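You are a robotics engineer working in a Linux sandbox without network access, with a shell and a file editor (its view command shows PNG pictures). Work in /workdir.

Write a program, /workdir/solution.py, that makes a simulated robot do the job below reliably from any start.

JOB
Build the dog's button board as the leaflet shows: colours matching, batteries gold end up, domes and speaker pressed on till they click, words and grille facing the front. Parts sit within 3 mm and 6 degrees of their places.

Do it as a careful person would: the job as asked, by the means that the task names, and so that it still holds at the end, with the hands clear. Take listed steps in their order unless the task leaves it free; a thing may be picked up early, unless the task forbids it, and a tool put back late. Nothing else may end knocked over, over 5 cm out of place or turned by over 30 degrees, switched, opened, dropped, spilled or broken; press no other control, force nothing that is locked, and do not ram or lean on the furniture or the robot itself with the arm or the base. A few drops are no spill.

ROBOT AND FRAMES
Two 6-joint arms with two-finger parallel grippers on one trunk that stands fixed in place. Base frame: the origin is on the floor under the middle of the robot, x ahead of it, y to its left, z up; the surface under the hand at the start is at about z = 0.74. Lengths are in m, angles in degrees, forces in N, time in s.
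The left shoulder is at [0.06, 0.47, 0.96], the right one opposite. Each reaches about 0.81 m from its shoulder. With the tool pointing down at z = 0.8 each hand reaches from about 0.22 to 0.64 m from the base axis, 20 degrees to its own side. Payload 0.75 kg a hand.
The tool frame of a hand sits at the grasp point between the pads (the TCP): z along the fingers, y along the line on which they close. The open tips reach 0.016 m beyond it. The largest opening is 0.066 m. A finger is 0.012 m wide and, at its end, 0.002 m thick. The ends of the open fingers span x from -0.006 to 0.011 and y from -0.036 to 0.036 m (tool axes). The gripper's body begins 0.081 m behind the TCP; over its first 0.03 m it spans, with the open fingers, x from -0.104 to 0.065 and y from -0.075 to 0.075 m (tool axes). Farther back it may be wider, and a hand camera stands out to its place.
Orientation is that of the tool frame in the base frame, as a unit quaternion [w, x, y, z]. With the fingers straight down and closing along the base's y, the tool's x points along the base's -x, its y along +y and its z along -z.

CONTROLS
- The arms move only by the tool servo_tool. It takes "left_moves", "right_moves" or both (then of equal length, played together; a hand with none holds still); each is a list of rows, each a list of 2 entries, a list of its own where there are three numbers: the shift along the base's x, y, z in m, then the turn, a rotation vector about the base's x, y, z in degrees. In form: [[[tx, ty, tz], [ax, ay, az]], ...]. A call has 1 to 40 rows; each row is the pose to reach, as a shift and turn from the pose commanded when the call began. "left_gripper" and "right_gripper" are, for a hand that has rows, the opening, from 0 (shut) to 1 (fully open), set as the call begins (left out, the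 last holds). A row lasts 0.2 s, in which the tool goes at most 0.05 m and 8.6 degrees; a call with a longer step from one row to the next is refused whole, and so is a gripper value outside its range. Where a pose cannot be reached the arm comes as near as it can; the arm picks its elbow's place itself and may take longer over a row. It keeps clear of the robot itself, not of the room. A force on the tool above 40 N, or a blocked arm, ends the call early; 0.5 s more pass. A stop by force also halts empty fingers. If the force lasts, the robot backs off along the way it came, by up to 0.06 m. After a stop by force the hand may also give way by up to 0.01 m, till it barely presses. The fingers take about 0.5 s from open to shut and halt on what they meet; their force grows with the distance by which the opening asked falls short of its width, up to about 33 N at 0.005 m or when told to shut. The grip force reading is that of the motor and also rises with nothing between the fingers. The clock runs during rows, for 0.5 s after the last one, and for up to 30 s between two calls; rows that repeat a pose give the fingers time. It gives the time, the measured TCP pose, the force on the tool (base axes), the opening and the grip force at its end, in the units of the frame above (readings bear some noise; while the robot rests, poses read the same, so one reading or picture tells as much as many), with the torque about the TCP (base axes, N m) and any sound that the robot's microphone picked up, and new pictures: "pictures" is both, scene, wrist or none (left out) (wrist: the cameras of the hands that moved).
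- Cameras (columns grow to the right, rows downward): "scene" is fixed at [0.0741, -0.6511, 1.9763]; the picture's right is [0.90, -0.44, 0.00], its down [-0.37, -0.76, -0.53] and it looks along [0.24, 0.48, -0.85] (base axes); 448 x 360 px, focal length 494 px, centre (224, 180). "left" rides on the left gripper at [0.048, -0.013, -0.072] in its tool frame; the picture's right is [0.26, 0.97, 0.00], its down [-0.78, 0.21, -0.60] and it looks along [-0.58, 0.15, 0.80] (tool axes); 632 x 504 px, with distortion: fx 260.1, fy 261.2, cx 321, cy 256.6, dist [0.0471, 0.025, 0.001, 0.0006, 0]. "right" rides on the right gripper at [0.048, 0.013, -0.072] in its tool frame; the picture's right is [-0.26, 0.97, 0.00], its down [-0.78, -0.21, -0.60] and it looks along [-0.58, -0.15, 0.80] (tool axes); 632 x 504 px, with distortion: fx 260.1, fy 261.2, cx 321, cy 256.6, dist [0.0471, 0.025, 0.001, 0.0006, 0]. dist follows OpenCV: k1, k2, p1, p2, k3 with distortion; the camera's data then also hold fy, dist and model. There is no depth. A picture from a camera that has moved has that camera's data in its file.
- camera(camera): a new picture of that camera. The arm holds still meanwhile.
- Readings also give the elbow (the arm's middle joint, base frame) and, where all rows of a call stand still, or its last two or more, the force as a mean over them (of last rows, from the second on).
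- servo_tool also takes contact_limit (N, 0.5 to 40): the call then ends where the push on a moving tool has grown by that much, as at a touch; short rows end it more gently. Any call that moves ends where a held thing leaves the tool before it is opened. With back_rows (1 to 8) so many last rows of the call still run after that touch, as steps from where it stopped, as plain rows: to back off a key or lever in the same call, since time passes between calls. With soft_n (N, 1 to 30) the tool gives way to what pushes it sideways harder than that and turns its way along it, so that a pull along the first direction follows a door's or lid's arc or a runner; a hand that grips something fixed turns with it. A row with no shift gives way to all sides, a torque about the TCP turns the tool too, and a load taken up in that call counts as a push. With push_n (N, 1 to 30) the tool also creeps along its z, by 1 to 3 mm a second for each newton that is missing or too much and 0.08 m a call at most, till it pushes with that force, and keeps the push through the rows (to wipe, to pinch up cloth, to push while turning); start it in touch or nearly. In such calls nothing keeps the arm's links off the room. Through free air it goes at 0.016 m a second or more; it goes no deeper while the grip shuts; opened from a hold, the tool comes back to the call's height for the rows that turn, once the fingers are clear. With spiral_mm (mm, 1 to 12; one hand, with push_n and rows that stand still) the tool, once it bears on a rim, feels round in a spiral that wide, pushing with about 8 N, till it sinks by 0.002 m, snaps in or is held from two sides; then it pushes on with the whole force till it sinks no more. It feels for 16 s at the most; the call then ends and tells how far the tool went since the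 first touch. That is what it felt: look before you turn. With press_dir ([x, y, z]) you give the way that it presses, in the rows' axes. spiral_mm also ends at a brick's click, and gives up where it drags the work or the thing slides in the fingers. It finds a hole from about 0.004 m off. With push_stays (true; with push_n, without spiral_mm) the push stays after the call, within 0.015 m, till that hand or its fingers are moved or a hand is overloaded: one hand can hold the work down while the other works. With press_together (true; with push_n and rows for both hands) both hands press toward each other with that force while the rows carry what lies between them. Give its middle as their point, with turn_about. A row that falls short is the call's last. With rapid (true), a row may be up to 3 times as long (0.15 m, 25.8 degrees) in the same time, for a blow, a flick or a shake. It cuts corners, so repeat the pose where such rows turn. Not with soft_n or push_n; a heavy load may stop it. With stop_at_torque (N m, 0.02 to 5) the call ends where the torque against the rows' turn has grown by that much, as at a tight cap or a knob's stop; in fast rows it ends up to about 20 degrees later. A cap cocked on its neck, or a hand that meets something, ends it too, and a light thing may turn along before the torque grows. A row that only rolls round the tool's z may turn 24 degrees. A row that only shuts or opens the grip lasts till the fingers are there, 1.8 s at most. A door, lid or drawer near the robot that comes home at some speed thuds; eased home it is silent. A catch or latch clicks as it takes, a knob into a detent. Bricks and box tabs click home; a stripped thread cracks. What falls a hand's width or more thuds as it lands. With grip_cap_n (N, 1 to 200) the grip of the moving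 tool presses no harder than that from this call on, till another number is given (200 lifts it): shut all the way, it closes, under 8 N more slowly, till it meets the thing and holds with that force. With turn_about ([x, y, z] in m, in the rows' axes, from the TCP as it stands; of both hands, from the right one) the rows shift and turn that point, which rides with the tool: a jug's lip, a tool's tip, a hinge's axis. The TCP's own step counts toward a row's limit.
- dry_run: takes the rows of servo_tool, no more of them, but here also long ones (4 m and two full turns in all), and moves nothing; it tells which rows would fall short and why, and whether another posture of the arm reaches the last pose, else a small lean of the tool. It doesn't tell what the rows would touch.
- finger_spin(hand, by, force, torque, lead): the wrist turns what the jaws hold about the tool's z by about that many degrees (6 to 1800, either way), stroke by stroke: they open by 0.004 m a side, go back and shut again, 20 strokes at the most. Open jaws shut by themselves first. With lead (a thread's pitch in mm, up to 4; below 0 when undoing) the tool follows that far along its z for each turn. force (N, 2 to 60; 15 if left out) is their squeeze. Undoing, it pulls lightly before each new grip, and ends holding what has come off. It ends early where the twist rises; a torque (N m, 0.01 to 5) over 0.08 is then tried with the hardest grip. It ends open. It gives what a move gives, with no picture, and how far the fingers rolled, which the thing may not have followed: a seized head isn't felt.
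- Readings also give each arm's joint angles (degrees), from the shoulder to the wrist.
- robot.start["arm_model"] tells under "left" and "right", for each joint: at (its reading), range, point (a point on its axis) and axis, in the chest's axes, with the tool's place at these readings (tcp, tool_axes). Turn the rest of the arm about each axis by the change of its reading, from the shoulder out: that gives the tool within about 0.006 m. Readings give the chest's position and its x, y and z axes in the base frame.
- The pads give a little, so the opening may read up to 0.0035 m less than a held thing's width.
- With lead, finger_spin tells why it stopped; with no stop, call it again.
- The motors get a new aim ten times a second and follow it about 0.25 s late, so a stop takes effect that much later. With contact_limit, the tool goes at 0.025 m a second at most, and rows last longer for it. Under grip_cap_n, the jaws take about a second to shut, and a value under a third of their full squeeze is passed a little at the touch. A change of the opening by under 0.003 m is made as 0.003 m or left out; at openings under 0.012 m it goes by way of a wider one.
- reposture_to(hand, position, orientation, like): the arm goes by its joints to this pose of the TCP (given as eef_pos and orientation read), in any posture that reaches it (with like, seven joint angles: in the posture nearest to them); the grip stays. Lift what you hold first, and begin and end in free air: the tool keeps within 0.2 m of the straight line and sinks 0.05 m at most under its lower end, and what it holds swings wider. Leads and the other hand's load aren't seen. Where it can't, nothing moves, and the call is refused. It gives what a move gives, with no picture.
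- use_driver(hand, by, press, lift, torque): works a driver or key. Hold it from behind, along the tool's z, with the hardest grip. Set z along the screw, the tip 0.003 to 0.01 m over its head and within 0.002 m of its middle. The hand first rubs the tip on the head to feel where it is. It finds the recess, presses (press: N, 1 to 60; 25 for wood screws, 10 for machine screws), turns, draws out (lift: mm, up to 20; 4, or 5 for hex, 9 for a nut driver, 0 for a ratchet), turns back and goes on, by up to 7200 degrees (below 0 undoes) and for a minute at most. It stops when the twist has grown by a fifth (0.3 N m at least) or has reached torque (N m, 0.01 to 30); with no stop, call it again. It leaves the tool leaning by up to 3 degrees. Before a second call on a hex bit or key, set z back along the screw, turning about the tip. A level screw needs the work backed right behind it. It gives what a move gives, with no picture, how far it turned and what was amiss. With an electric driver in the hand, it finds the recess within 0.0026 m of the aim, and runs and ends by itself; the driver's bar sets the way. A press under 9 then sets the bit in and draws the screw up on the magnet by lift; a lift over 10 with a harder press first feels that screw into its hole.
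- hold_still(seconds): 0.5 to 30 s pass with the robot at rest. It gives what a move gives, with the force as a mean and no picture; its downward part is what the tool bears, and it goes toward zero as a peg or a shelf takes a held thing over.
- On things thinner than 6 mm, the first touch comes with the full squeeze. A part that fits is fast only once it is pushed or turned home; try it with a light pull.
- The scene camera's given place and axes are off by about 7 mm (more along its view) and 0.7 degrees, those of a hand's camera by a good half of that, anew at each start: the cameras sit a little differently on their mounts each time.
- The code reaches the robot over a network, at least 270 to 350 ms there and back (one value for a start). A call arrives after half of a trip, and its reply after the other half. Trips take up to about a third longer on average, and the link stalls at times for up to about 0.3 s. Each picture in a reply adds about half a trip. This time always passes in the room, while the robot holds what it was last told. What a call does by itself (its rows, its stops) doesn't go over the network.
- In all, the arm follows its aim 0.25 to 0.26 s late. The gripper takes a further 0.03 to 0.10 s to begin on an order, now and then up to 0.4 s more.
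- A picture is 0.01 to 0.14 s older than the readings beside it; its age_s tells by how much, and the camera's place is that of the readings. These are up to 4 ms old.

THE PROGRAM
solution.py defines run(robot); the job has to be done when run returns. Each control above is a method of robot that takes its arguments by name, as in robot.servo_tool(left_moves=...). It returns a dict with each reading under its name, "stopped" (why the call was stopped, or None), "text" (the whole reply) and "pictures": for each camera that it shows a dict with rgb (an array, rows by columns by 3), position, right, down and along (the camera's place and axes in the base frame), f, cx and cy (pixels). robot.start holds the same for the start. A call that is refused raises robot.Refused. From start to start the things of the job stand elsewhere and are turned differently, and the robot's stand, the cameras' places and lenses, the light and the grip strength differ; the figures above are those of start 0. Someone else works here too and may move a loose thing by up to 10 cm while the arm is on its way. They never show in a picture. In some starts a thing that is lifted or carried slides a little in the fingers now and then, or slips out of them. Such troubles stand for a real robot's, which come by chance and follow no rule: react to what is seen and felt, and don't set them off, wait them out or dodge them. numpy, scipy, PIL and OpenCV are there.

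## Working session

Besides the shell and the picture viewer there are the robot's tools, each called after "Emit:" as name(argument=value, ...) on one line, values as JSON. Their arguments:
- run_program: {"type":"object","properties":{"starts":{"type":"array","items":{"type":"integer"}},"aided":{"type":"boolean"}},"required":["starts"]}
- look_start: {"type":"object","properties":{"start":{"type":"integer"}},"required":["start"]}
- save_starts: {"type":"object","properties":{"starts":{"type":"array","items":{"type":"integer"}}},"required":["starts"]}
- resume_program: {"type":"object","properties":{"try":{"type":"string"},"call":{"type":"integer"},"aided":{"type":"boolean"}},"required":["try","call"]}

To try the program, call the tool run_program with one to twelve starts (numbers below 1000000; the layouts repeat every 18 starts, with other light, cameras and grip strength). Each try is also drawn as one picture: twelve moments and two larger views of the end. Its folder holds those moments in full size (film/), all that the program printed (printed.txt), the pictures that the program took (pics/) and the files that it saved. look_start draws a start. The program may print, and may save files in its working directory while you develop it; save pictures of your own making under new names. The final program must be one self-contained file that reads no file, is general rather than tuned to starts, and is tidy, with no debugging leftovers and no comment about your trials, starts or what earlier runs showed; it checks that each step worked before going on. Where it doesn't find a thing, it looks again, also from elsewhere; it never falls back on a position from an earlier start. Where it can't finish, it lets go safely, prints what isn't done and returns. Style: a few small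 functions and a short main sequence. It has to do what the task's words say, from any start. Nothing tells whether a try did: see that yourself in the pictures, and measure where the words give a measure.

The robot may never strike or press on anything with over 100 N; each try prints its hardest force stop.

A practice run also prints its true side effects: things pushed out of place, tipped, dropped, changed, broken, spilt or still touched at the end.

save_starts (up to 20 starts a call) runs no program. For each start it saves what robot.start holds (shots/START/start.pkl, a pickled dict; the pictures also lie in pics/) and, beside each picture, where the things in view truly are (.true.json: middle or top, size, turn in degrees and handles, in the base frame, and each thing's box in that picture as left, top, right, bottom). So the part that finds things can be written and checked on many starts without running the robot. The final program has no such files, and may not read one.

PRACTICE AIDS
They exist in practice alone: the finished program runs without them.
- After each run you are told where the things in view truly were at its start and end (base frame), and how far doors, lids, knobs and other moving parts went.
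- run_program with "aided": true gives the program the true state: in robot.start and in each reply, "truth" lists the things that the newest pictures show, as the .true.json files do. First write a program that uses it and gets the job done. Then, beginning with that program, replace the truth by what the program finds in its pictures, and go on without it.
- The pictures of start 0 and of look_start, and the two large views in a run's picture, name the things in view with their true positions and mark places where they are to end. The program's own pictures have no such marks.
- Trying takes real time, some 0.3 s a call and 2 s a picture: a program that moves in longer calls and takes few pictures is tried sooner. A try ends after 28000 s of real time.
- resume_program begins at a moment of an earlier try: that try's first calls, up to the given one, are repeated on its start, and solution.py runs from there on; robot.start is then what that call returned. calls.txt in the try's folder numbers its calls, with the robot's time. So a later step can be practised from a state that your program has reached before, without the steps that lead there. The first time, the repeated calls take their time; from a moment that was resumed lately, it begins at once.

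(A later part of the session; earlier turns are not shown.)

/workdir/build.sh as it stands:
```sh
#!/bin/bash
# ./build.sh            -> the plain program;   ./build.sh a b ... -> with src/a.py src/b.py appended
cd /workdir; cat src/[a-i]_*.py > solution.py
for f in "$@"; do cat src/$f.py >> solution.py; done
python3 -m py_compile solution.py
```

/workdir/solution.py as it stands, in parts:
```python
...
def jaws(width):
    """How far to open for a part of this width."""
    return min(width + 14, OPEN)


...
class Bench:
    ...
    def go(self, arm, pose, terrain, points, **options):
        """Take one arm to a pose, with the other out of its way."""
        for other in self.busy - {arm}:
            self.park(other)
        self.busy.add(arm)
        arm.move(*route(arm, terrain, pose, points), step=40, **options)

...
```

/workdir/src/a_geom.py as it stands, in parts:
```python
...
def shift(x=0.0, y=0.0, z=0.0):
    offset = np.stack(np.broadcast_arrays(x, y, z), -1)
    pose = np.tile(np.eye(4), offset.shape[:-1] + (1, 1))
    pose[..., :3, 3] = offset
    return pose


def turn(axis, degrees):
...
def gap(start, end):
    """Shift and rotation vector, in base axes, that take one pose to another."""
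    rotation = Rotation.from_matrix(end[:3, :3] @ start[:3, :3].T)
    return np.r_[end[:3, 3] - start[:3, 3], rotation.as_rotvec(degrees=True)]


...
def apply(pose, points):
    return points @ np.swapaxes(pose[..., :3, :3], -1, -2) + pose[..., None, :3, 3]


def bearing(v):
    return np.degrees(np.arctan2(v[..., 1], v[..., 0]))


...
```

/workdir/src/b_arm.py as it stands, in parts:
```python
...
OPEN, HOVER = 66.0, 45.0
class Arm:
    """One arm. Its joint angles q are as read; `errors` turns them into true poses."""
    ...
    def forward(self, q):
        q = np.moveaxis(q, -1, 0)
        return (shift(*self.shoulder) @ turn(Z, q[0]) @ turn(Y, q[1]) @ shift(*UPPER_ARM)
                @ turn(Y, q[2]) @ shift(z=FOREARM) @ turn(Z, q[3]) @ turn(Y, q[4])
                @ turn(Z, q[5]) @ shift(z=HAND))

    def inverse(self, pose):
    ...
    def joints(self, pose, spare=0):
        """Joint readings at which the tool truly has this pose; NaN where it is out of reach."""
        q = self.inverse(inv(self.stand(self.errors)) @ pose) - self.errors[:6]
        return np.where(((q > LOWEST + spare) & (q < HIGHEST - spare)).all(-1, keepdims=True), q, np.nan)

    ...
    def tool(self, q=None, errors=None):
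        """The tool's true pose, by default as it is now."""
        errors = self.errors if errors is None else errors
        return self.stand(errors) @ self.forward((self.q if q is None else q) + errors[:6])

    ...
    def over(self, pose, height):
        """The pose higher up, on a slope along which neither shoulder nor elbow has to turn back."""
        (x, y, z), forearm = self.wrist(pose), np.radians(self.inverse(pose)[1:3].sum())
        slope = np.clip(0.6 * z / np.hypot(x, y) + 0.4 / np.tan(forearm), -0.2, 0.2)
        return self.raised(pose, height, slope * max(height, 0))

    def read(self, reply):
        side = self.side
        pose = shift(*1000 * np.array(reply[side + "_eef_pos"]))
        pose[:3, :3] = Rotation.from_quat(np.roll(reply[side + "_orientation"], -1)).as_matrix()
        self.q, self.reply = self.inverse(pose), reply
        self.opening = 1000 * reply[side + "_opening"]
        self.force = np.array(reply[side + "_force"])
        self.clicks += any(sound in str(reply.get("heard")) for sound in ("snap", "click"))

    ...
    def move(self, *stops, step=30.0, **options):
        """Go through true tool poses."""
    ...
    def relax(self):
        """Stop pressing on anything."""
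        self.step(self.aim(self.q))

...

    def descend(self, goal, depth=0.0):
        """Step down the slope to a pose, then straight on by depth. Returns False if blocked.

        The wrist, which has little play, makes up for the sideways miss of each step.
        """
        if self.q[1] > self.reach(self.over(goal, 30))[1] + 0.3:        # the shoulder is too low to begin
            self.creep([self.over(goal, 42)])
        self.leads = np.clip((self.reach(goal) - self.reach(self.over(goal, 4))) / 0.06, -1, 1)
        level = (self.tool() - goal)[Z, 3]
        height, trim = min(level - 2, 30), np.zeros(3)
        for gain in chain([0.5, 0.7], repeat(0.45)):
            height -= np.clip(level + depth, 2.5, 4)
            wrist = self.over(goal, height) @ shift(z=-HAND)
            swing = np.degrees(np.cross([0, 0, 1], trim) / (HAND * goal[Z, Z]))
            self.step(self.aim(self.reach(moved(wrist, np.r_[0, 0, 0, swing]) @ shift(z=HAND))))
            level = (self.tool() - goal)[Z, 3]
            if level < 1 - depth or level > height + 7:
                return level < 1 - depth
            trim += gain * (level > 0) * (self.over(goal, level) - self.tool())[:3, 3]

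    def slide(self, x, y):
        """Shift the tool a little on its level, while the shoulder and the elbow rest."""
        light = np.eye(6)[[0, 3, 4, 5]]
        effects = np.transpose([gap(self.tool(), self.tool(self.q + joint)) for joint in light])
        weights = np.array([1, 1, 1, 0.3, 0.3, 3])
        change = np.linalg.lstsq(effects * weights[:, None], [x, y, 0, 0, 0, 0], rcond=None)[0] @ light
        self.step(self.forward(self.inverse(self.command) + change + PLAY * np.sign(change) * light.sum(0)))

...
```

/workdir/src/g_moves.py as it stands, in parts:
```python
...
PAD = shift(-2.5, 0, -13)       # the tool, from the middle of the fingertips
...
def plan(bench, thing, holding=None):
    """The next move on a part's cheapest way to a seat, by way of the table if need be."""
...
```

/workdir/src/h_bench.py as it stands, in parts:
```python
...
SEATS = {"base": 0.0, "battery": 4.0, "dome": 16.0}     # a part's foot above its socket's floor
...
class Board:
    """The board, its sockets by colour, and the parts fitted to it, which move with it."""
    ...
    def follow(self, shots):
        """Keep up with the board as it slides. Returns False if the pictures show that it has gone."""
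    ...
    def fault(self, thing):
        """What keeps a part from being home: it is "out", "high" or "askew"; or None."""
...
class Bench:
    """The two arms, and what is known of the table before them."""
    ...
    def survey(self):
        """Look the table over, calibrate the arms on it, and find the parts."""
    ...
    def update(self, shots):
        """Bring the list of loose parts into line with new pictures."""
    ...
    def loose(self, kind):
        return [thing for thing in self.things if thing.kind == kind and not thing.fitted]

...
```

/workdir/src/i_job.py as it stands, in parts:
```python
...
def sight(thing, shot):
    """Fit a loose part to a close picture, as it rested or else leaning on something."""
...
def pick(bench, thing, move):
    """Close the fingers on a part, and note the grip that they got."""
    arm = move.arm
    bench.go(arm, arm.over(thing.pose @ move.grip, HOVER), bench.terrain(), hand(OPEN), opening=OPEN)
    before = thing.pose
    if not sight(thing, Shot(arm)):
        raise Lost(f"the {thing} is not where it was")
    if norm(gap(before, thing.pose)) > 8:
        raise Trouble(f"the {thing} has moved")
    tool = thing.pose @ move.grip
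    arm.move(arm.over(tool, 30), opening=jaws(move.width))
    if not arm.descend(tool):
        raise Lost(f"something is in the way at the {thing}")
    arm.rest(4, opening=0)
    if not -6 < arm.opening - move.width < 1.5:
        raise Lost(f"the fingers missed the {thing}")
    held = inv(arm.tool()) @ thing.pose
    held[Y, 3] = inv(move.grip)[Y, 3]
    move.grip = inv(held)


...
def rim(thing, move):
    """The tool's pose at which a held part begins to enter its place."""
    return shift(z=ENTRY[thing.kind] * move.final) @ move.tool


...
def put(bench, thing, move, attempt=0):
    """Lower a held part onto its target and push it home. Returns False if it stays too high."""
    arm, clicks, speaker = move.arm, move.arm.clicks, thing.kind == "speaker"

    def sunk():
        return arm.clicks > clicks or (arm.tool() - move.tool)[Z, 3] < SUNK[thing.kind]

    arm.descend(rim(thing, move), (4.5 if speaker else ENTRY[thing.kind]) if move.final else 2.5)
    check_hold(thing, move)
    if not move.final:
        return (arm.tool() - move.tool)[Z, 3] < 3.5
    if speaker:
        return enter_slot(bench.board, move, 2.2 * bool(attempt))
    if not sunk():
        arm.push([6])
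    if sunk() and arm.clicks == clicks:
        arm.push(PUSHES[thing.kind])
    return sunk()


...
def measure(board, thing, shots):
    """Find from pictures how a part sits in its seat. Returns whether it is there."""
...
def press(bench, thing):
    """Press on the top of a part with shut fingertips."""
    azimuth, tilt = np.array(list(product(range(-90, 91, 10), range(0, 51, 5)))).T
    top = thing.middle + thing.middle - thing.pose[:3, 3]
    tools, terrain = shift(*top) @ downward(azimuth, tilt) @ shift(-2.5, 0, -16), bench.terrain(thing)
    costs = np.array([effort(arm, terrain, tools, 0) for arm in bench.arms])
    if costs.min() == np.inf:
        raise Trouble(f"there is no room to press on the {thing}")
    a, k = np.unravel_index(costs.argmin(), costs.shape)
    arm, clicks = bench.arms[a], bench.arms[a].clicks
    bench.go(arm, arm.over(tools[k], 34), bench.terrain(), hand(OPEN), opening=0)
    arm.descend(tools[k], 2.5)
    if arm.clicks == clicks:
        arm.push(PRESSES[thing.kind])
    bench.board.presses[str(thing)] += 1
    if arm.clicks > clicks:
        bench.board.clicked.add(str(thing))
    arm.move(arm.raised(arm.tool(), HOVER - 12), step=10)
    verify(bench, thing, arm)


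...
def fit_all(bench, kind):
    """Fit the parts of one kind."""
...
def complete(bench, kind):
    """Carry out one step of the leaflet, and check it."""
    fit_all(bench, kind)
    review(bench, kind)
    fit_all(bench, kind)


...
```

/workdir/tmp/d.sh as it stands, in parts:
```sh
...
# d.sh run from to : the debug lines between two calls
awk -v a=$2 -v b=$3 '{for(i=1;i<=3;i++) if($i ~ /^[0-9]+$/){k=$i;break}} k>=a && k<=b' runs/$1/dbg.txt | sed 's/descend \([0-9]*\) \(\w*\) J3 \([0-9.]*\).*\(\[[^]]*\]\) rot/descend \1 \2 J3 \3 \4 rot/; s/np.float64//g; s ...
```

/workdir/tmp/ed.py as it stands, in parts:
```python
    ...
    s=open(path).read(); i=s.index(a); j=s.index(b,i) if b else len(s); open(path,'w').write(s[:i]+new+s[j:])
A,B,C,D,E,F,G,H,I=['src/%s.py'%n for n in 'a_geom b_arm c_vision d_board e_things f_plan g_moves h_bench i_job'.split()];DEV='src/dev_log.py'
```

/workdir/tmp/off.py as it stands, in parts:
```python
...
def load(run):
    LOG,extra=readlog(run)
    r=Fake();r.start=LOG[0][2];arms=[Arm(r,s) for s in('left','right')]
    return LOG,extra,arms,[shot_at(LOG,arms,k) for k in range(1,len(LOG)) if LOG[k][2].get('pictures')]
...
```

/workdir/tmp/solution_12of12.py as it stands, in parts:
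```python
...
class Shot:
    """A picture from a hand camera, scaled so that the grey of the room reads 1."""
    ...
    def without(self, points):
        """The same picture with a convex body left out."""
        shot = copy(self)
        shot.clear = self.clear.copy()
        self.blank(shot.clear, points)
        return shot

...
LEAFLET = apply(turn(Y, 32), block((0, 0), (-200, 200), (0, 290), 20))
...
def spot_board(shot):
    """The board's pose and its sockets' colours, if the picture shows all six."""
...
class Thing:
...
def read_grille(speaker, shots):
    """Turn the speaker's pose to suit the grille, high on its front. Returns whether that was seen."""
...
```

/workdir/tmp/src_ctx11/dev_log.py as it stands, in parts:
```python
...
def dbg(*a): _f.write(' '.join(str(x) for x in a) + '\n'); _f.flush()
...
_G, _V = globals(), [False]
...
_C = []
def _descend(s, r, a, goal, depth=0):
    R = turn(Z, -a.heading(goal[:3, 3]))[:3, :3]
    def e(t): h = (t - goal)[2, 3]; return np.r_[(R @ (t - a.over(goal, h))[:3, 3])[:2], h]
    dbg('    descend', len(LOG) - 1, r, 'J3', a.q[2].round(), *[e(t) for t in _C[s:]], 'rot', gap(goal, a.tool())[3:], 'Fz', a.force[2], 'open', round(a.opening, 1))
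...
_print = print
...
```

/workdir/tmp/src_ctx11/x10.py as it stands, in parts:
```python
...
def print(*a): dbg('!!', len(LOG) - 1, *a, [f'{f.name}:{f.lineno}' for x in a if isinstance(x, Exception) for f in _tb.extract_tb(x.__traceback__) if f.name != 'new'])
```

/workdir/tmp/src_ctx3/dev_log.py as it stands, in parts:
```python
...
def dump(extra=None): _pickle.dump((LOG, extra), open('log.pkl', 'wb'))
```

```bash
cd /workdir && cat > tmp/re130.py <<'E'
import sys, json, pickle, glob, numpy as np
from PIL import Image, ImageDraw
exec(''.join(open(f).read() for f in sorted(glob.glob('src/[a-i]_*.py'))))
np.set_printoptions(precision=1, suppress=True, linewidth=200)
RUN='runs/042_start130'
class R: start=pickle.load(open('shots/130/start.pkl','rb')); Refused=Exception
b=Bench(R)
def cam(p):
    read=shift(*1000*np.array(p['position'])); M=np.array([p['right'],p['down'],p['along']]).T
    read[:3,:3]=Rotation.from_matrix(M).as_matrix(); return read
MOUNT={a.side: inv(a.forward(a.q))@cam(R.start['pictures'][a.side]) for a in b.arms}
def shot(name, opening=65.9):
    side=name.split('_')[1]; a=b.arms[side=='right']
    p=json.load(open(f'{RUN}/pics/{name}.json')); p['rgb']=np.array(Image.open(f'{RUN}/pics/{name}.png').convert('RGB'))
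    a.q=a.inverse(cam(p)@inv(MOUNT[side])); a.reply={'pictures':{side:p}}; a.opening=opening
    a.rest=lambda *x,**k: None
    return Shot(a)
names=sorted((f.split('/')[-1][:-4] for f in glob.glob(RUN+'/pics/*.png')), key=lambda n:int(n.split('_')[0]))
if __name__=='__main__':
    Arm.relax=lambda s: None
    b.find_board=lambda: Board(*spot_board(shot('006_left')))
    T=[[n for n in names if 6<int(n.split('_')[0])<100]]
    b.tour=lambda v: [shot(n) for n in T.pop()] if T else []
    b.survey()
    print(b.board.pose, b.leaflet, [a.errors for a in b.arms], len(b.things))
    pickle.dump(dict(errors=[a.errors for a in b.arms], board=b.board.pose, sockets=b.board.sockets, leaflet=b.leaflet, heights=b.heights, bare=b.bare), open('tmp/s130.pkl','wb'))
E
python3 tmp/re130.py && cat > tmp/re130b.py <<'E'
__name__='x'
exec(open('tmp/re130.py').read())
S=pickle.load(open('tmp/s130.pkl','rb'))
for a,e in zip(b.arms,S['errors']): a.errors=e
b.leaflet,b.heights,b.bare=S['leaflet'],S['heights'],S['bare']
board=b.board=Board(shift(-18,12,0)@S['board']@turn(Z,3),S['sockets'])
for kind in ('base','battery','dome'):
    for c,s in board.sockets.items():
        t=Thing(kind,'gold' if kind=='battery' else c,board.pose@shift(*s)@shift(z=SEATS[kind]),True,True); board.parts.append(t); b.things.append(t); board.clicked.add(str(t))
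def look(n): return shot(f'{n}_left').without(apply(b.leaflet,LEAFLET))
print(board.follow([look(966)]), board.follow([look(966)]),board.pose[:3,3], bearing(board.pose[:3,0]))
E
cat > tmp/re130c.py <<'E'
exec(open('tmp/re130b.py').read())
_fit=fit
def fit(t,shots,*a):
    p=t.pose; r=_fit(t,shots,*a)
    if isinstance(t,Thing) and t.kind=='speaker': print('   fit',np.round(r*100),gap(board.slot,t.pose))
    return r
sp=Thing('speaker','white',board.slot,True)
print('verify',measure(board,sp,[shot('964_left'),look(966)]),board.fault(sp))
print('circle',measure(board,sp,[look(n) for n in (968,970,972,974)]),board.fault(sp))
for c,p,f in (((979,981,983,985),988,990),((999,1001,1003,1005),1007,1009)):
    b.things=[t for t in b.things if t.kind!='speaker']
    b.update([look(n) for n in c]); sp=b.loose('speaker')[0]; print('found',gap(board.slot,sp.pose))
    s=look(p); fit(sp,[s],sp.freedom/3); sp.known=read_grille(sp,[s]); print('faced',sp.known,gap(board.slot,sp.pose),sp.middle, board.fault(sp))
    m=plan(b,sp); print('plan',m.cost,m.final,m.width,(m.grip@inv(PAD))[:3,3],'tool z',(sp.pose@m.grip)[:3,2],m.arm.side,m.arm.joints(sp.pose@m.grip))
    s=shot(f'{f}_left'); print('hover q',m.arm.q,gap(m.arm.over(sp.pose@m.grip,HOVER),m.arm.tool())); print(sight(sp,s),gap(board.slot,sp.pose),sp.middle)
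    print('tool in speaker', (inv(sp.pose)@m.arm.tool())[:3])
    m.arm.failed.append((sp.pose@m.grip,1))
E
python3 tmp/re130c.py
```

```text
[[  1.   -0.    0.  565.4]
 [  0.    1.    0.   96.2]
 [  0.    0.    1.  740. ]
 [  0.    0.    0.    1. ]] [[  1.   -0.    0.  695.4]
 [  0.    1.    0.   97.9]
 [  0.    0.    1.  740. ]
 [  0.    0.    0.    1. ]] [array([ 0.8, -0. , -0.5,  0.1,  4. ,  2.2, -1.1, -0.1,  1.7,  0.2,  0.1,  0.1,  1. , -0.3,  0.6,  0.2,  0.4,  0. ]), array([ 1.1, -0.1, -0. , -1. , -1. ,  0.7, -2.5,  3.3, -1.9, -0. ,  0.6, -0.2, -1.1,  0.3,  0.6, -0. ,  0.1,  0. ])] 19
True True [545.8 109.  740. ] 3.714887386201344
   fit [38. 62.] [-0.4 -0.9  1.3  0.2 -5.7 -0.2]
verify False high
   fit [74. 45.] [ 0.4 -1.1 -8.3  1.1  0.3 -1.4]
circle False high
   fit [40. 37. 62. 29.] [ -3.9  -4.8 -11.    0.    0.   -1.4]
   fit [33. 31. 62. 29.] [ -3.9  -4.8 -11.    0.    0.   -1.4]
   fit [100. 100. 100.  79.] [  4.3   2.1   6.4   5.9 -18.1  -0. ]
   fit [0. 0. 0. 0.] [-47.4  44.3  64.4  90.6   6.1  -1.4]
found [  4.3   2.1   6.4   5.9 -18.1  -0. ]
   fit [100.] [  5.    3.4   5.9   6.4 -18.8   0.5]
faced True [  5.    3.4   5.9   6.4 -18.8   0.5] [623.  115.2 778.5] out
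plan 3.9387484 True 28.0 [ 0. 30. 27.] tool z [ 0.3 -0.2 -0.9] left [-30.5  54.4  56.2  -3.3  41.5  58.9]
hover q [-30.5  51.9  51.6  -2.9  48.8  58.5] [-1.   0.3  2.4  0.2  0.1 -0.2]
   fit [88.] [  3.9   2.2   5.9   6.4 -18.8   0.6]
True [  3.9   2.2   5.9   6.4 -18.8   0.6] [621.9 113.9 778.5]
tool in speaker [[ 0.   1.  -0.  20.3]
 [ 0.9 -0.  -0.3 34.4]
 [-0.3 -0.  -0.9 83.1]]
   fit [ 5. 56. 35. 26.] [ -2.6  -8.2 -11.    0.    0.  177. ]
   fit [ 3. 57. 35. 24.] [ -2.6  -9.3 -11.    0.    0.   -2.9]
   fit [ 98. 100.  98.  96.] [  3.8   1.5   6.  -26.3  -8.6 176.7]
found [  3.8   1.5   6.  -26.3  -8.6 176.7]
   fit [100.] [  4.5   3.1   6.1 -27.8  -9.3 176.8]
faced True [  4.5   3.1   6.1   6.  -17.8  -0.8] [623.2 114.6 778.9] out
plan 4.168942 True 28.0 [ 0. 30. 27.] tool z [ 0.3 -0.2 -0.9] left [ -29.6   54.8   55.3   -5.2   43.  -118.1]
hover q [ -29.5   53.    49.9   -4.5   50.3 -118.9] [ 1.7  1.7 -0.4  0.2  0.1  0.2]
   fit [96.] [  4.3   3.1   6.1   6.  -17.8  -0.9]
True [  4.3   3.1   6.1   6.  -17.8  -0.9] [622.9 114.6 778.9]
tool in speaker [[ 0.  -1.  -0.  20.3]
 [-0.9 -0.  -0.3 39.1]
 [ 0.3  0.  -0.9 78.6]]
```

```bash
cd /workdir && cp solution.py tmp/solution_5of6.py && rm -rf tmp/src_ctx12 && cp -r src tmp/src_ctx12 && python3 - <<'E'
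import re
def sub(f,a,b):
    s=open(f).read(); assert s.count(a)==1,(f,a,s.count(a)); open(f,'w').write(s.replace(a,b))
sub('src/b_arm.py','''    def read(self, reply):''','''    def astride(self, pose, height):
        """The same for open fingers; where they close on a slant, they keep in line with the part's faces."""
        over, across = self.over(pose, height), pose[:3, Y]
        aside = (over - pose)[:3, 3] @ across * (abs(across[Z]) > 0.1)
        return shift(*-aside * across[:2]) @ over

    def read(self, reply):''')
sub('src/b_arm.py','''    def descend(self, goal, depth=0.0):
        """Step down the slope to a pose, then straight on by depth. Returns False if blocked.
''','''    def descend(self, goal, over, depth=0.0):
        """Step down to a pose by the way that `over` gives, then on by depth. Returns False if blocked.
''')
s=open('src/b_arm.py').read()
i,j=s.index('    def descend'),s.index('    def slide')
open('src/b_arm.py','w').write(s[:i]+s[i:j].replace('self.over(','over(')+s[j:])
sub('src/i_job.py','bench.go(arm, arm.over(thing.pose @ move.grip, HOVER)','bench.go(arm, arm.astride(thing.pose @ move.grip, HOVER)')
sub('src/i_job.py','''    arm.move(arm.over(tool, 30), opening=jaws(move.width))
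    if not arm.descend(tool):''','''    arm.move(arm.astride(tool, 30), opening=jaws(move.width))
    if not arm.descend(tool, arm.astride):''')
sub('src/i_job.py','arm.descend(rim(thing, move), (4.5','arm.descend(rim(thing, move), arm.over, (4.5')
sub('src/i_job.py','arm.descend(tools[k], 2.5)','arm.descend(tools[k], arm.over, 2.5)')
sub('src/dev_log.py','def _descend(s, r, a, goal, depth=0):','def _descend(s, r, a, goal, over, depth=0):')
sub('src/dev_log.py','(t - a.over(goal, h))','(t - over(goal, h))')
import pickle,base64,zlib,numpy as np
S=pickle.load(open('tmp/s130.pkl','rb')); S['heights']=S['heights'].round().astype(np.int16)
blob=base64.b64encode(zlib.compress(pickle.dumps(S),9)).decode()
open('src/x11s.py','w').write(f'''
import base64 as _b64, zlib as _z
def _restore(robot):
    S=_pickle.loads(_z.decompress(_b64.b64decode("{blob}")))
    b=Bench(robot)
    for a,e in zip(b.arms,S['errors']): a.errors=e
    b.leaflet,b.heights,b.bare=S['leaflet'],S['heights'].astype(float),S['bare']
    b.bare &= np.roll(b.bare,(-11,7),(0,1))
    board=b.board=Board(shift(545.8,109,740)@turn(Z,3.7),S['sockets'])
    for kind in ('base','battery','dome'):
        for c,s in board.sockets.items():
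            t=Thing(kind,'gold' if kind=='battery' else c,board.pose@shift(*s)@shift(z=SEATS[kind]),True,True); board.parts.append(t); b.things.append(t); board.clicked.add(str(t))
    b.busy={{b.arms[0]}}; b.arms[0].relax()
    return b
''')
print(len(blob))
E
cat > src/x11.py <<'E'
def _run(robot):
    b=_restore(robot); board=b.board
    errs=[(0,4),(0,-4),(-4,0),(4,0),(-3,4),(3,-4)]
    fault=Board.fault; n=[0]; bad=[False]
    def f(s,t):
        r=fault(s,t)
        return 'out' if t.kind=='speaker' and r=='high' and n[0]<len(errs) else r
    tr,es=transfer,enter_slot
    def t2(b,t,m):
        bad[0]=m.final and fault(board,t)=='high' and n[0]<len(errs)
        if bad[0]: m.target=shift(*errs[n[0]])@m.target; dbg('## ERR',errs[n[0]]); n[0]+=1
        tr(b,t,m); _print('bad' if bad[0] else 'fix',n[0],m.final,fault(board,t),gap(board.slot,t.pose))
    _G['transfer']=t2; Board.fault=f; _G['enter_slot']=lambda *a: es(*a) or bad[0]
    for _ in range(2):
        with suppress(Trouble): fit_all(b,'speaker')
    complete(b,'speaker'); complete(b,'dome')
E
./build.sh dev_log x11s x11; diff -r tmp/src_ctx12 src | grep -v '^Only' | cut -c1-170
```

```text
13328
diff -r tmp/src_ctx12/b_arm.py src/b_arm.py
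82a83,88
>     def astride(self, pose, height):
>         """The same for open fingers; where they close on a slant, they keep in line with the part's faces."""
>         over, across = self.over(pose, height), pose[:3, Y]
>         aside = (over - pose)[:3, 3] @ across * (abs(across[Z]) > 0.1)
>         return shift(*-aside * across[:2]) @ over
> 
164,165c170,171
<     def descend(self, goal, depth=0.0):
<         """Step down the slope to a pose, then straight on by depth. Returns False if blocked.
---
>     def descend(self, goal, over, depth=0.0):
>         """Step down to a pose by the way that `over` gives, then on by depth. Returns False if blocked.
169,171c175,177
<         if self.q[1] > self.reach(self.over(goal, 30))[1] + 0.3:        # the shoulder is too low to begin
<             self.creep([self.over(goal, 42)])
<         self.leads = np.clip((self.reach(goal) - self.reach(self.over(goal, 4))) / 0.06, -1, 1)
---
>         if self.q[1] > self.reach(over(goal, 30))[1] + 0.3:        # the shoulder is too low to begin
>             self.creep([over(goal, 42)])
>         self.leads = np.clip((self.reach(goal) - self.reach(over(goal, 4))) / 0.06, -1, 1)
176c182
<             wrist = self.over(goal, height) @ shift(z=-HAND)
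---
>             wrist = over(goal, height) @ shift(z=-HAND)
182c188
<             trim += gain * (level > 0) * (self.over(goal, level) - self.tool())[:3, 3]
---
>             trim += gain * (level > 0) * (over(goal, level) - self.tool())[:3, 3]
diff -r tmp/src_ctx12/dev_log.py src/dev_log.py
56c56
< def _descend(s, r, a, goal, depth=0):
---
> def _descend(s, r, a, goal, over, depth=0):
58c58
<     def e(t): h = (t - goal)[2, 3]; return np.r_[(R @ (t - a.over(goal, h))[:3, 3])[:2], h]
---
>     def e(t): h = (t - goal)[2, 3]; return np.r_[(R @ (t - over(goal, h))[:3, 3])[:2], h]
diff -r tmp/src_ctx12/i_job.py src/i_job.py
35c35
<     bench.go(arm, arm.over(thing.pose @ move.grip, HOVER), bench.terrain(), hand(OPEN), opening=OPEN)
---
>     bench.go(arm, arm.astride(thing.pose @ move.grip, HOVER), bench.terrain(), hand(OPEN), opening=OPEN)
42,43c42,43
<     arm.move(arm.over(tool, 30), opening=jaws(move.width))
<     if not arm.descend(tool):
---
>     arm.move(arm.astride(tool, 30), opening=jaws(move.width))
>     if not arm.descend(tool, arm.astride):
110c110
<     arm.descend(rim(thing, move), (4.5 if speaker else ENTRY[thing.kind]) if move.final else 2.5)
---
>     arm.descend(rim(thing, move), arm.over, (4.5 if speaker else ENTRY[thing.kind]) if move.final else 2.5)
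216c216
<     arm.descend(tools[k], 2.5)
---
>     arm.descend(tools[k], arm.over, 2.5)
```

Emit:
resume_program(try="042_start130", call=915, aided=true)

```text
start 130: the program ran to its end; ended at 2227 s after 473 calls; force stops 0; side effects: none; picture: runs/044_start130/film.png
truly, at the start (base frame, m): button board middle [0.57, 0.09, 0.749], turned -90.0 degrees; red button base middle [0.649, 0.306, 0.75], turned -81.0 degrees; short battery middle [0.359, 0.004, 0.753], turned -69.0 degrees; yellow button base middle [0.457, 0.412, 0.75], turned -82.0 degrees; short battery middle [0.622, 0.391, 0.753], turned 49.0 degrees; blue button base middle [0.54, 0.294, 0.75], turned -134.0 degrees; short battery middle [0.47, 0.251, 0.753], turned -18.0 degrees; green button base middle [0.454, 0.332, 0.75], turned 12.0 degrees; short battery middle [0.359, -0.177, 0.753], turned 64.0 degrees; orange button base middle [0.555, 0.423, 0.75], turned 41.0 degrees; short battery middle [0.361, -0.085, 0.753], turned 78.0 degrees; purple button base middle [0.736, 0.412, 0.75], turned -12.0 degrees; short battery middle [0.384, 0.253, 0.753], turned -90.0 degrees; red dome middle [0.45, -0.22, 0.751], turned -51.0 degrees; yellow dome middle [0.662, -0.219, 0.751], turned -109.0 degrees; blue dome middle [0.484, -0.084, 0.751], turned -91.0 degrees
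truly, at the end (base frame, m): button board middle [0.542, 0.11, 0.749], turned -84.0 degrees; red button base middle [0.551, 0.19, 0.761], turned -86.0 degrees; yellow button base middle [0.559, 0.113, 0.761], turned -73.0 degrees; blue button base middle [0.568, 0.036, 0.761], turned -118.0 degrees; green button base middle [0.474, 0.183, 0.761], turned -3.0 degrees; orange button base middle [0.482, 0.104, 0.761], turned -50.0 degrees; purple button base middle [0.49, 0.026, 0.761], turned -48.0 degrees; red dome middle [0.551, 0.19, 0.778], turned -83.0 degrees; yellow dome middle [0.559, 0.113, 0.778], turned -83.0 degrees; blue dome middle [0.568, 0.036, 0.778], turned -84.0 degrees; green dome middle [0.474, 0.183, 0.778], turned -83.0 degrees; orange dome middle [0.482, 0.104, 0.778], turned -84.0 degrees; purple dome middle [0.49, 0.026, 0.778], turned -83.0 degrees; little speaker middle [0.62, 0.119, 0.774], turned -84.0 degrees; battery stand middle [0.41, 0.09, 0.745], turned -90.0 degrees; forked post middle [0.525, 0.507, 0.796], turned -92.0 degrees
fix 0 True high [-1.2 -0.2  2.2  2.4 -0.7  1.6]
bad 1 True high [ 0.2  2.5  1.8  1.5 -0.7 -1.6]
the white speaker is not in its seat
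fix 2 True high [ 0.4 -1.1  1.   1.1 -2.4  0.5]
bad 3 True high [-0.2 -0.9  0.9  0.8 -1.   0.7]
bad 4 True high [-0.1  0.1  0.9  1.2 -1.9  1.1]
the white speaker is not in its seat
fix 5 True high [-0.5 -0.3  0.  -0.1 -0.6  0.3]
bad 6 True high [ 0.3 -1.6  0.8 -0.3  0.2 -0.3]
fitted [6, 6, 6, 1] calls 474
```

```bash
cd /workdir && ls runs | tail -3 && grep -v '^    fit\|word' runs/044_start130/dbg.txt | sed 's/np.float64//g; s/array//g; s/  */ /g' | cut -c1-230 | head -150
```

```text
042_start134
042_start135
044_start130
 update 9 4 [6, 6, 6, 1] [] cpu 4
 grille 11 True [0.9 0.1 0.3] [-0.3 -0.1 0.9]
## 11 white speaker out left (613,148) az-86 t25 J3 63 -> (618,148) az-86 t27 J3 48 FINAL 3.8 lean 9.0 cpu 5
 descend 21 True J3 63.0 [-2.4 -1.3 21.3] [-1.8 -0.9 16.7] [ 0.4 0.5 14.1] [-0.2 -0.1 10. ] [-0.2 0.5 6. ] [-0.6 -0.3 1.5] [ 1.2 0.4 -0.3] rot [ 0.1 -0.8 0.1] Fz 2.6 open 42.0
 descend 34 True J3 50.0 [-1.5 1.4 24.4] [-0.7 1.4 20.7] [-1. 0.3 15. ] [-0.3 -0.8 10.7] [ 0.5 -0.8 9.5] [-0.2 -0.7 4.6] [-0.9 -0.3 -0.7] [-0.9 -0.3 -4. ] rot [-0.2 0.1 0.1] Fz 2.0 open 27.3
 slide 35 [ 0.3 -4.5] [ 0.3 -4.1 -0.8 0.4 -0.7 -0.1] [-1.2 0.8 1.1]
 slide 36 [-4.5 -0.3] [-1.8 -0.7 -0.9 -0.8 0.7 0.3] [ 7.2 -2.2 1.1]
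 push 38 [6, 9] went [-1.5 0.8 -0.9] [0.3 0.2 0.2] Fz [13.3, 11.1, 2.5] F [ 9.3 0.2 11.1] 
 PUT 39 white speaker (0,) [-1.2 -4.4 0.5] [-0.2 0.4 0.5]
 measure 46 white speaker True [-0.1 -0.4 1.7 1. -0.8 1. ] out 
 measure 54 white speaker True [-1.2 -0.2 2.2 2.4 -0.7 1.6] out 
 => fitted False out
## 54 white speaker out left (620,153) az96 t-38 J3 47 -> (619,154) az94 t-37 J3 55 FINAL 4.6 lean 9.0 cpu 6
## ERR (0, 4)
 descend 64 True J3 42.0 [-1. -0.7 23. ] [-0.9 -0.7 19.2] [-2. -0.6 13.1] [ 0.3 0.3 11.9] [0.7 0.5 9. ] [-0.3 0.2 1.6] [-0.1 0.2 0.9] rot [ 0.2 -0.5 -0.2] Fz 2.7 open 42.0
 descend 79 True J3 59.0 [-1.5 1.2 31.6] [-1.5 1.3 20. ] [-1.2 1.2 18.5] [ 0.1 0.1 17.7] [ 0.3 -0.2 14. ] [-0.2 -0.4 9.8] [-0.3 -0.4 5.3] [ 0. -0.1 2.6] [ 0.5 -0.2 -2.3] [-0. -0.1 -4. ] rot [-0.4 -0. -0.3] Fz 1.2 open 27.3
 slide 80 [ 0.4 -4.5] [ 2.2 -1.9 -1.2 -0.2 -0.6 0.8] [4.5 2.1 9.7]
 slide 81 [-4.5 -0.4] [-3.1 0.1 -0.1 -0. 1. -0.1] [-2.5 3.4 2.6]
 push 83 [6, 9] went [-0.3 0.3 -0.2] [-0. 0.1 0.3] Fz [9.6, 13.5, 3.5] F [13.5 1.1 13.5] 
 PUT 84 white speaker (0,) [-0.3 -1.9 1.5] [-0.7 0.5 0.8]
 measure 91 white speaker True [-0.1 3.3 2.8 3.7 0.1 0.4] out 
 measure 99 white speaker True [ 0.2 2.5 1.8 1.5 -0.7 -1.6] out 
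 => fitted False out
## 99 white speaker out left (621,155) az-87 t39 J3 43 -> (616,153) az-85 t37 J3 57 FINAL 4.7 lean 9.0 cpu 7
## ERR (0, -4)
 descend 111 True J3 47.0 [-1.9 0.4 34.4] [-1.3 0.8 20. ] [-1.4 0.8 19.6] [ 0.7 -0.4 19. ] [-0.3 -0.6 13.4] [-0.1 -0.8 10.4] [ 0.1 -0.2 5.7] [0.6 0.3 2.8] [-0.8 0. -2.2] rot [-0.1 -0.1 0. ] Fz 1.8 open 42.0
 descend 128 True J3 59.0 [-0.8 0.7 31.9] [-1.6 0.3 22.3] [-0.8 0.2 20.5] [-0.3 0.1 17.7] [-0.3 0.5 12.5] [-0.3 0.3 10. ] [-0.4 -0.1 6.4] [-0. -0.1 2.4] [-0. 0. -1.6] [ 0. -0.2 -2.8] [ 0.6 -0.2 -3. ] [ 0.9 -0.3 -3.6] rot [-0.8 -0.
 slide 129 [ 0.4 -4.5] [ 1.1 -0.1 -1.8 0.3 -0.5 -0.1] [-9.8 7.9 6.8]
 slide 130 [-4.5 -0.4] [-0.6 0.4 -0.7 -0.2 1.1 0.8] [-8.6 4.4 5.4]
 push 132 [6, 9] went [-1.1 0.2 -1.6] [ 0.4 -0.6 -0.3] Fz [11.3, 12.5, 6.7] F [13.6 1.2 12.5] 
 PUT 133 white speaker (0,) [ 0.1 0.3 -0.6] [-0.3 -0.6 0.3]
 measure 140 white speaker False [ 3.5 -1.5 4.3 3.6 -7.7 0.5] out 
 measure 148 white speaker False [ 1.9 -2.2 4.3 3.7 -7.7 -0.3] out 
!! 148 the white speaker is not in its seat ['fit_all:1687', 'advance:1628', 't2:1858', 'transfer:1572', 'verify:1525', 'examine:1517']
 update 159 4 [6, 6, 6, 1] [('white speaker', ([619.5, 115.2, 775.1]), (0.96))] cpu 11
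 grille 161 True [0.9 0.1 0.3] [-0.3 -0. 1. ]
## 161 white speaker out left (614,151) az95 t-21 J3 60 -> (616,153) az95 t-23 J3 48 FINAL 4.1 lean 9.0 cpu 11
 descend 172 True J3 61.0 [-3.8 -1.1 24. ] [-0.4 0.5 22.4] [ 0. 0.4 19. ] [-0.4 -0.5 14.4] [-0.1 -0.8 10.1] [-0.7 -0.6 5.7] [ 0.3 -0.3 2. ] [-0.2 -0. -0.5] rot [-0.1 -0.2 -0.2] Fz 2.3 open 42.0
 descend 186 True J3 50.0 [-1. 0.1 25.4] [-0.8 0. 21.5] [-0.7 -0.1 16.9] [-0.1 -0.3 13.6] [ 0.4 -0.2 9.6] [-0.9 -0.2 4.3] [-0.1 -0.2 1.6] [ 0.5 0.3 -2.3] [ 0.2 0.7 -4.5] rot [ 0. -0.2 -0. ] Fz 2.4 open 27.3
 slide 187 [-0.4 4.5] [-2.1 -0.1 -1.6 -0.6 0.6 -0.2] [ 3.1 -4.1 1.3]
 slide 188 [-4.5 -0.4] [-1.7 2.5 1.1 -0.7 1.4 0.4] [-0.2 -1.1 0.6]
 push 190 [6, 9] went [-0.3 0.3 -0.6] [-0.2 0.3 0.7] Fz [11.9, 12.0, 4.4] F [ 4.1 -0.4 12. ] 
 PUT 191 white speaker (0,) [-4.6 1.3 1.4] [-1.5 2.2 0.8]
 measure 198 white speaker True [ 0.1 -0.9 0.1 0.4 0.1 -0. ] out 
 measure 206 white speaker True [ 0.4 -1.1 1. 1.1 -2.4 0.5] out 
 => fitted False out
## 206 white speaker out left (616,156) az96 t-29 J3 46 -> (613,158) az95 t-27 J3 54 FINAL 4.2 lean 9.0 cpu 13
## ERR (-4, 0)
 descend 217 True J3 43.0 [-1.9 -0.7 33. ] [-1.2 0.1 21.9] [-0.9 -0.1 18.7] [-0.9 -0.1 16.5] [-0.1 0.3 13. ] [-0.3 0.2 5.9] [-0. 0.1 2.9] [0.4 0.1 0.9] rot [ 0.1 -0. 0.2] Fz 2.1 open 42.0
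 descend 234 True J3 58.0 [-2.4 -0.7 31.2] [-1.3 0.6 20.1] [-0.6 0.4 19.6] [-1.3 0.6 15.6] [ 0. -0.8 11.9] [ 0.2 -0.9 8.7] [ 0.2 -0.4 5.1] [-0.3 -0.2 0.5] [-0.1 -0.6 -2.4] [ 0.2 -0.3 -2.7] [ 0.3 0.2 -3.5] [ 1.4 0.4 -4.2] rot [-0.3
 slide 235 [ 0.5 -4.5] [ 1.9 -1.6 -2.3 0.1 -0.8 0.3] [-0.7 1.4 4.8]
 slide 236 [-4.5 -0.5] [-0. 0.3 0.3 -0.4 0.4 0.3] [ 7.2 -0.5 3.3]
 push 238 [6, 9] went [-0.5 0.1 -0.2] [ 0.1 -0.5 -0.2] Fz [9.3, 14.2, 2.7] F [17.3 0.7 14.2] 
 PUT 239 white speaker (0,) [3.1 0.3 0.6] [-0.4 -1.6 0.2]
 measure 246 white speaker True [ 0.4 -0.9 0.4 0. 0.1 0.2] out 
 measure 254 white speaker True [-0.2 -0.9 0.9 0.8 -1. 0.7] out 
 => fitted False out
## 254 white speaker out left (615,158) az96 t-29 J3 45 -> (612,159) az96 t-27 J3 55 FINAL 4.3 lean 9.0 cpu 14
## ERR (4, 0)
 descend 265 True J3 43.0 [-1.7 0.1 24.7] [-1. 0.2 21.2] [-1.8 0.3 15. ] [-0.7 -0.9 12.4] [-0. -0.6 2.5] [ 0.3 -0.4 2.2] [ 0.6 -0.3 1.8] [ 0.2 0.1 -1.6] rot [-0. -0.5 -0.2] Fz 1.3 open 42.0
 descend 279 True J3 57.0 [-2.4 0.8 30.2] [-1.6 0.8 22.5] [-1.1 0.6 20.2] [-0.3 -0.7 14.4] [-0. -0.7 11.9] [ 0.2 -0. 8. ] [0.4 0.1 4. ] [-0.8 0.1 -1. ] [-0.6 0.5 -3.5] rot [-0.1 -0.1 0.2] Fz 2.1 open 27.3
 slide 280 [ 0.5 -4.5] [ 0.5 -4.4 -1.1 0.2 -0.9 -0. ] [0.5 0.9 1.4]
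 slide 281 [-4.5 -0.5] [-3.6 -0.3 -0.4 -0.3 1.3 0.1] [-1.1 0.5 1. ]
 push 283 [6, 9] went [-1.4 -0.1 -1.7] [-0. 0.1 0.3] Fz [10.8, 11.9, 5.1] F [18.3 1.1 11.9] 
 PUT 284 white speaker (0,) [-2.4 -5.1 0.2] [-0.3 0.3 0.5]
 measure 291 white speaker True [ 0.4 -0.8 0.6 -0. 0.2 0.3] out 
 measure 299 white speaker True [-0.1 0.1 0.9 1.2 -1.9 1.1] out 
 => fitted False out
## 299 white speaker out left (614,159) az97 t-29 J3 47 -> (612,160) az96 t-27 J3 55 FINAL 3.9 lean 9.0 cpu 15
## ERR (-3, 4)
 descend 310 True J3 46.0 [-0.8 0.3 24.6] [-1.3 -0.2 17. ] [-0.1 0.6 13.4] [ 0.3 0.9 12.9] [-0.2 -0.5 7.8] [ 0.2 -0.8 5. ] [ 0.8 -0. 1.2] [ 0.1 0. -1.2] rot [-0.2 -0.2 0.1] Fz 2.0 open 42.0
 descend 326 True J3 61.0 [-1.5 0.5 32.7] [-1.1 1.2 24.5] [-1. 0.8 21.8] [-0.1 -0.6 18.1] [-0.1 -0.6 14. ] [-0.2 -0.7 10.5] [-0.7 -1. 5.7] [ 0. 0. -1.2] [ 0. 0.5 -2.9] [ 0.3 0.5 -3.5] [ 0.7 0.5 -4.6] rot [-0.4 -0.6 0.4] Fz 4.5 ope
 slide 327 [ 0.5 -4.5] [ 1.3 -0.4 -1.4 0.5 -0.6 -0.2] [-3.8 4.2 9.4]
 slide 328 [-4.5 -0.5] [-0.7 0.1 0.7 -0.5 0.6 0.4] [-2.9 3.5 1.5]
 push 330 [6, 9] went [-0.8 0.2 -0.2] [-0. -0. 0.7] Fz [10.2, 14.0, 5.2] F [15.6 1.5 14. ] 
 PUT 331 white speaker (0,) [0.5 0.7 1.4] [-0.4 -0.6 1.2]
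 measure 338 white speaker True [ 0. 5.8 2.8 2.8 -0.2 0.2] out 
 measure 346 white speaker False [-0.9 5.9 2.8 2.8 -0.2 0.1] out 
!! 346 the white speaker is not in its seat ['fit_all:1687', 'advance:1628', 't2:1858', 'transfer:1572', 'verify:1525', 'examine:1517']
 update 357 4 [6, 6, 6, 1] [('white speaker', ([618. , 128.2, 776.9]), (0.99))] cpu 19
 grille 359 True [1. 0.1 0. ] [-0. -0.1 1. ]
## 359 white speaker out left (618,139) az96 t-45 J3 50 -> (615,134) az96 t-47 J3 59 FINAL 5.3 lean 9.0 cpu 19
 descend 369 True J3 42.0 [-0.8 1.1 21.7] [-1.5 0.8 17.2] [ 0.3 -0.3 16.1] [ 0.2 -0.2 10.8] [ 0.8 -0.4 7.9] [-0.5 0. 1.3] [ 0.1 -0.2 0.4] rot [-0.3 -0.1 -0.1] Fz 2.0 open 42.0
 descend 386 True J3 61.0 [-2.2 0.5 30.4] [-1.5 -0.1 24.5] [-0.9 1.1 19.9] [-0.1 0.5 16.5] [-0.1 -0.1 13.5] [-0.2 -0.1 10. ] [ 0.2 -0.2 5.6] [-0.2 -0.5 1.2] [-1. -0.6 -2.4] [-0.8 -0.6 -2.4] [-0.3 -0.8 -2.9] [ 0.3 -1.5 -4. ] rot [-
 slide 387 [ 0.5 -4.5] [ 0.7 -1.5 -1.5 0.2 -0.6 -0.2] [-8.6 8.4 11.2]
 slide 388 [-4.5 -0.5] [-0.3 0.4 0. -0.1 0.3 0.2] [-3.4 1.4 5.1]
 push 390 [6, 9] went [-2.5 0.4 -1.5] [ 0.6 0.1 -0.1] Fz [8.7, 11.0, 4.8] F [12.8 1.5 11. ] 
 PUT 391 white speaker (0,) [-1.2 -1.8 0. ] [-0.1 -0.3 0. ]
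 measure 398 white speaker True [-0. -1.6 1.2 -0.9 0.7 -0. ] out 
 measure 406 white speaker True [-0.5 -0.3 0. -0.1 -0.6 0.3] out 
 => fitted False out
## 406 white speaker out left (615,134) az97 t-40 J3 48 -> (612,134) az97 t-37 J3 57 FINAL 5.4 lean 9.0 cpu 20
## ERR (3, -4)
 descend 416 True J3 47.0 [-1. 0.5 22.2] [-0.7 0.9 19. ] [-0.6 -0.6 14.7] [ 0.1 -0.5 11.1] [-0. -0.7 7.3] [0.3 0.4 2.6] [0.5 0.5 0.8] rot [ 0.1 -0.2 -0. ] Fz 2.1 open 42.0
 descend 431 True J3 59.0 [-1.2 0.5 32.2] [-1.7 -0.1 21.2] [-0.8 0.1 18.2] [ 0.1 -0.1 17.3] [-0.3 -0.2 14. ] [ 0.5 -0. 10.3] [0.2 0.8 5.9] [-0.2 1. 2.1] [-0.3 0.7 -1.5] [-0.4 0.7 -4.2] rot [ 0. -0.3 0.1] Fz 2.1 open 27.3
 slide 432 [ 0.6 -4.5] [ 0.8 -0.8 -0.2 0. -0.5 -0.1] [-2. 5.4 7. ]
 slide 433 [-4.5 -0.6] [-1.6 0.5 -0.3 -0.3 1.2 0.4] [-8.6 6.6 3.8]
 push 435 [6, 9] went [-1.3 1. -2.3] [0.3 0.3 0.3] Fz [6.6, 10.9, 7.3] F [ 4.6 -0.7 10.9] 
 PUT 436 white speaker (0,) [-2.2 1.1 0.1] [0.1 0.6 0.7]
 measure 443 white speaker True [ 0.3 -1.6 0.8 -0.3 0.2 -0.3] high 
 => fitted False high
## 443 white speaker high left (614,131) az-83 t40 J3 46 -> (610,132) az-83 t37 J3 58 FINAL 4.7 lean 9.0 cpu 20
 descend 453 False J3 55.0 [-1.7 -0.4 23.9] [-1.9 -0.4 20.1] [ 0.8 -0.3 18.2] [ 0.6 -0.1 14.4] [ 0.9 -0.3 11.9] [-0.5 -0. 6. ] [-0.1 0.2 3.3] [1. 0.2 2.6] [1.7 0.8 2.6] rot [-0.2 -0.8 -0. ] Fz 14.3 open 0.0
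 heard 456 snap
 push 456 [8, 14, 20, 25, 30, 34] went [-2.8 -0.4 -0.7] [-0. -0.1 0. ] Fz [13.9, 18.2, 19.8, 5.2] F [ 7.1 -0.3 19.8] 
 measure 462 white speaker True [ 0.7 -0.1 -1.4 -0. 0.6 0.3] None 
 => fitted True None
 review 462 speaker
 measure 467 white speaker True [ 0.3 -0. -1.9 0.2 1.9 0.3] None 
 review 467 dome
 measure 473 red dome True [-0.2 -0.4 0.6 -0.6 -0.4 1. ] None true [551. 190. 778.] [-83.0] board [542. 110. 749.] [-84.0]
 measure 473 yellow dome True [-0.5 0.9 1.6 -0.3 -0.3 -0. ] None true [559. 113. 778.] [-83.0] board [542. 110. 749.] [-84.0]
 measure 473 blue dome True [0.3 0.5 0.6 0.1 0.2 0. ] None true [568. 36. 778.] [-84.0] board [542. 110. 749.] [-84.0]
 measure 473 green dome True [ 0.6 0.5 0.7 -0.9 0.1 0. ] None 
 measure 473 orange dome True [ 0.2 -0.4 1.3 0.2 0.4 -0. ] None 
 measure 473 purple dome True [-0.3 -0.9 0.1 0.3 -0.5 0. ] None 
```

```bash
cd /workdir && ./build.sh && cat src/[a-i]_*.py | diff - solution.py && echo plain && wc -l solution.py && grep -n "descend(\|astride" solution.py && (python3 -m pyflakes solution.py 2>/dev/null; true)
```

```text
plain
1751 solution.py
190:    def astride(self, pose, height):
277:    def descend(self, goal, over, depth=0.0):
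1405:    bench.go(arm, arm.astride(thing.pose @ move.grip, HOVER), bench.terrain(), hand(OPEN), opening=OPEN)
1412:    arm.move(arm.astride(tool, 30), opening=jaws(move.width))
1413:    if not arm.descend(tool, arm.astride):
1480:    arm.descend(rim(thing, move), arm.over, (4.5 if speaker else ENTRY[thing.kind]) if move.final else 2.5)
1586:    arm.descend(tools[k], arm.over, 2.5)
```

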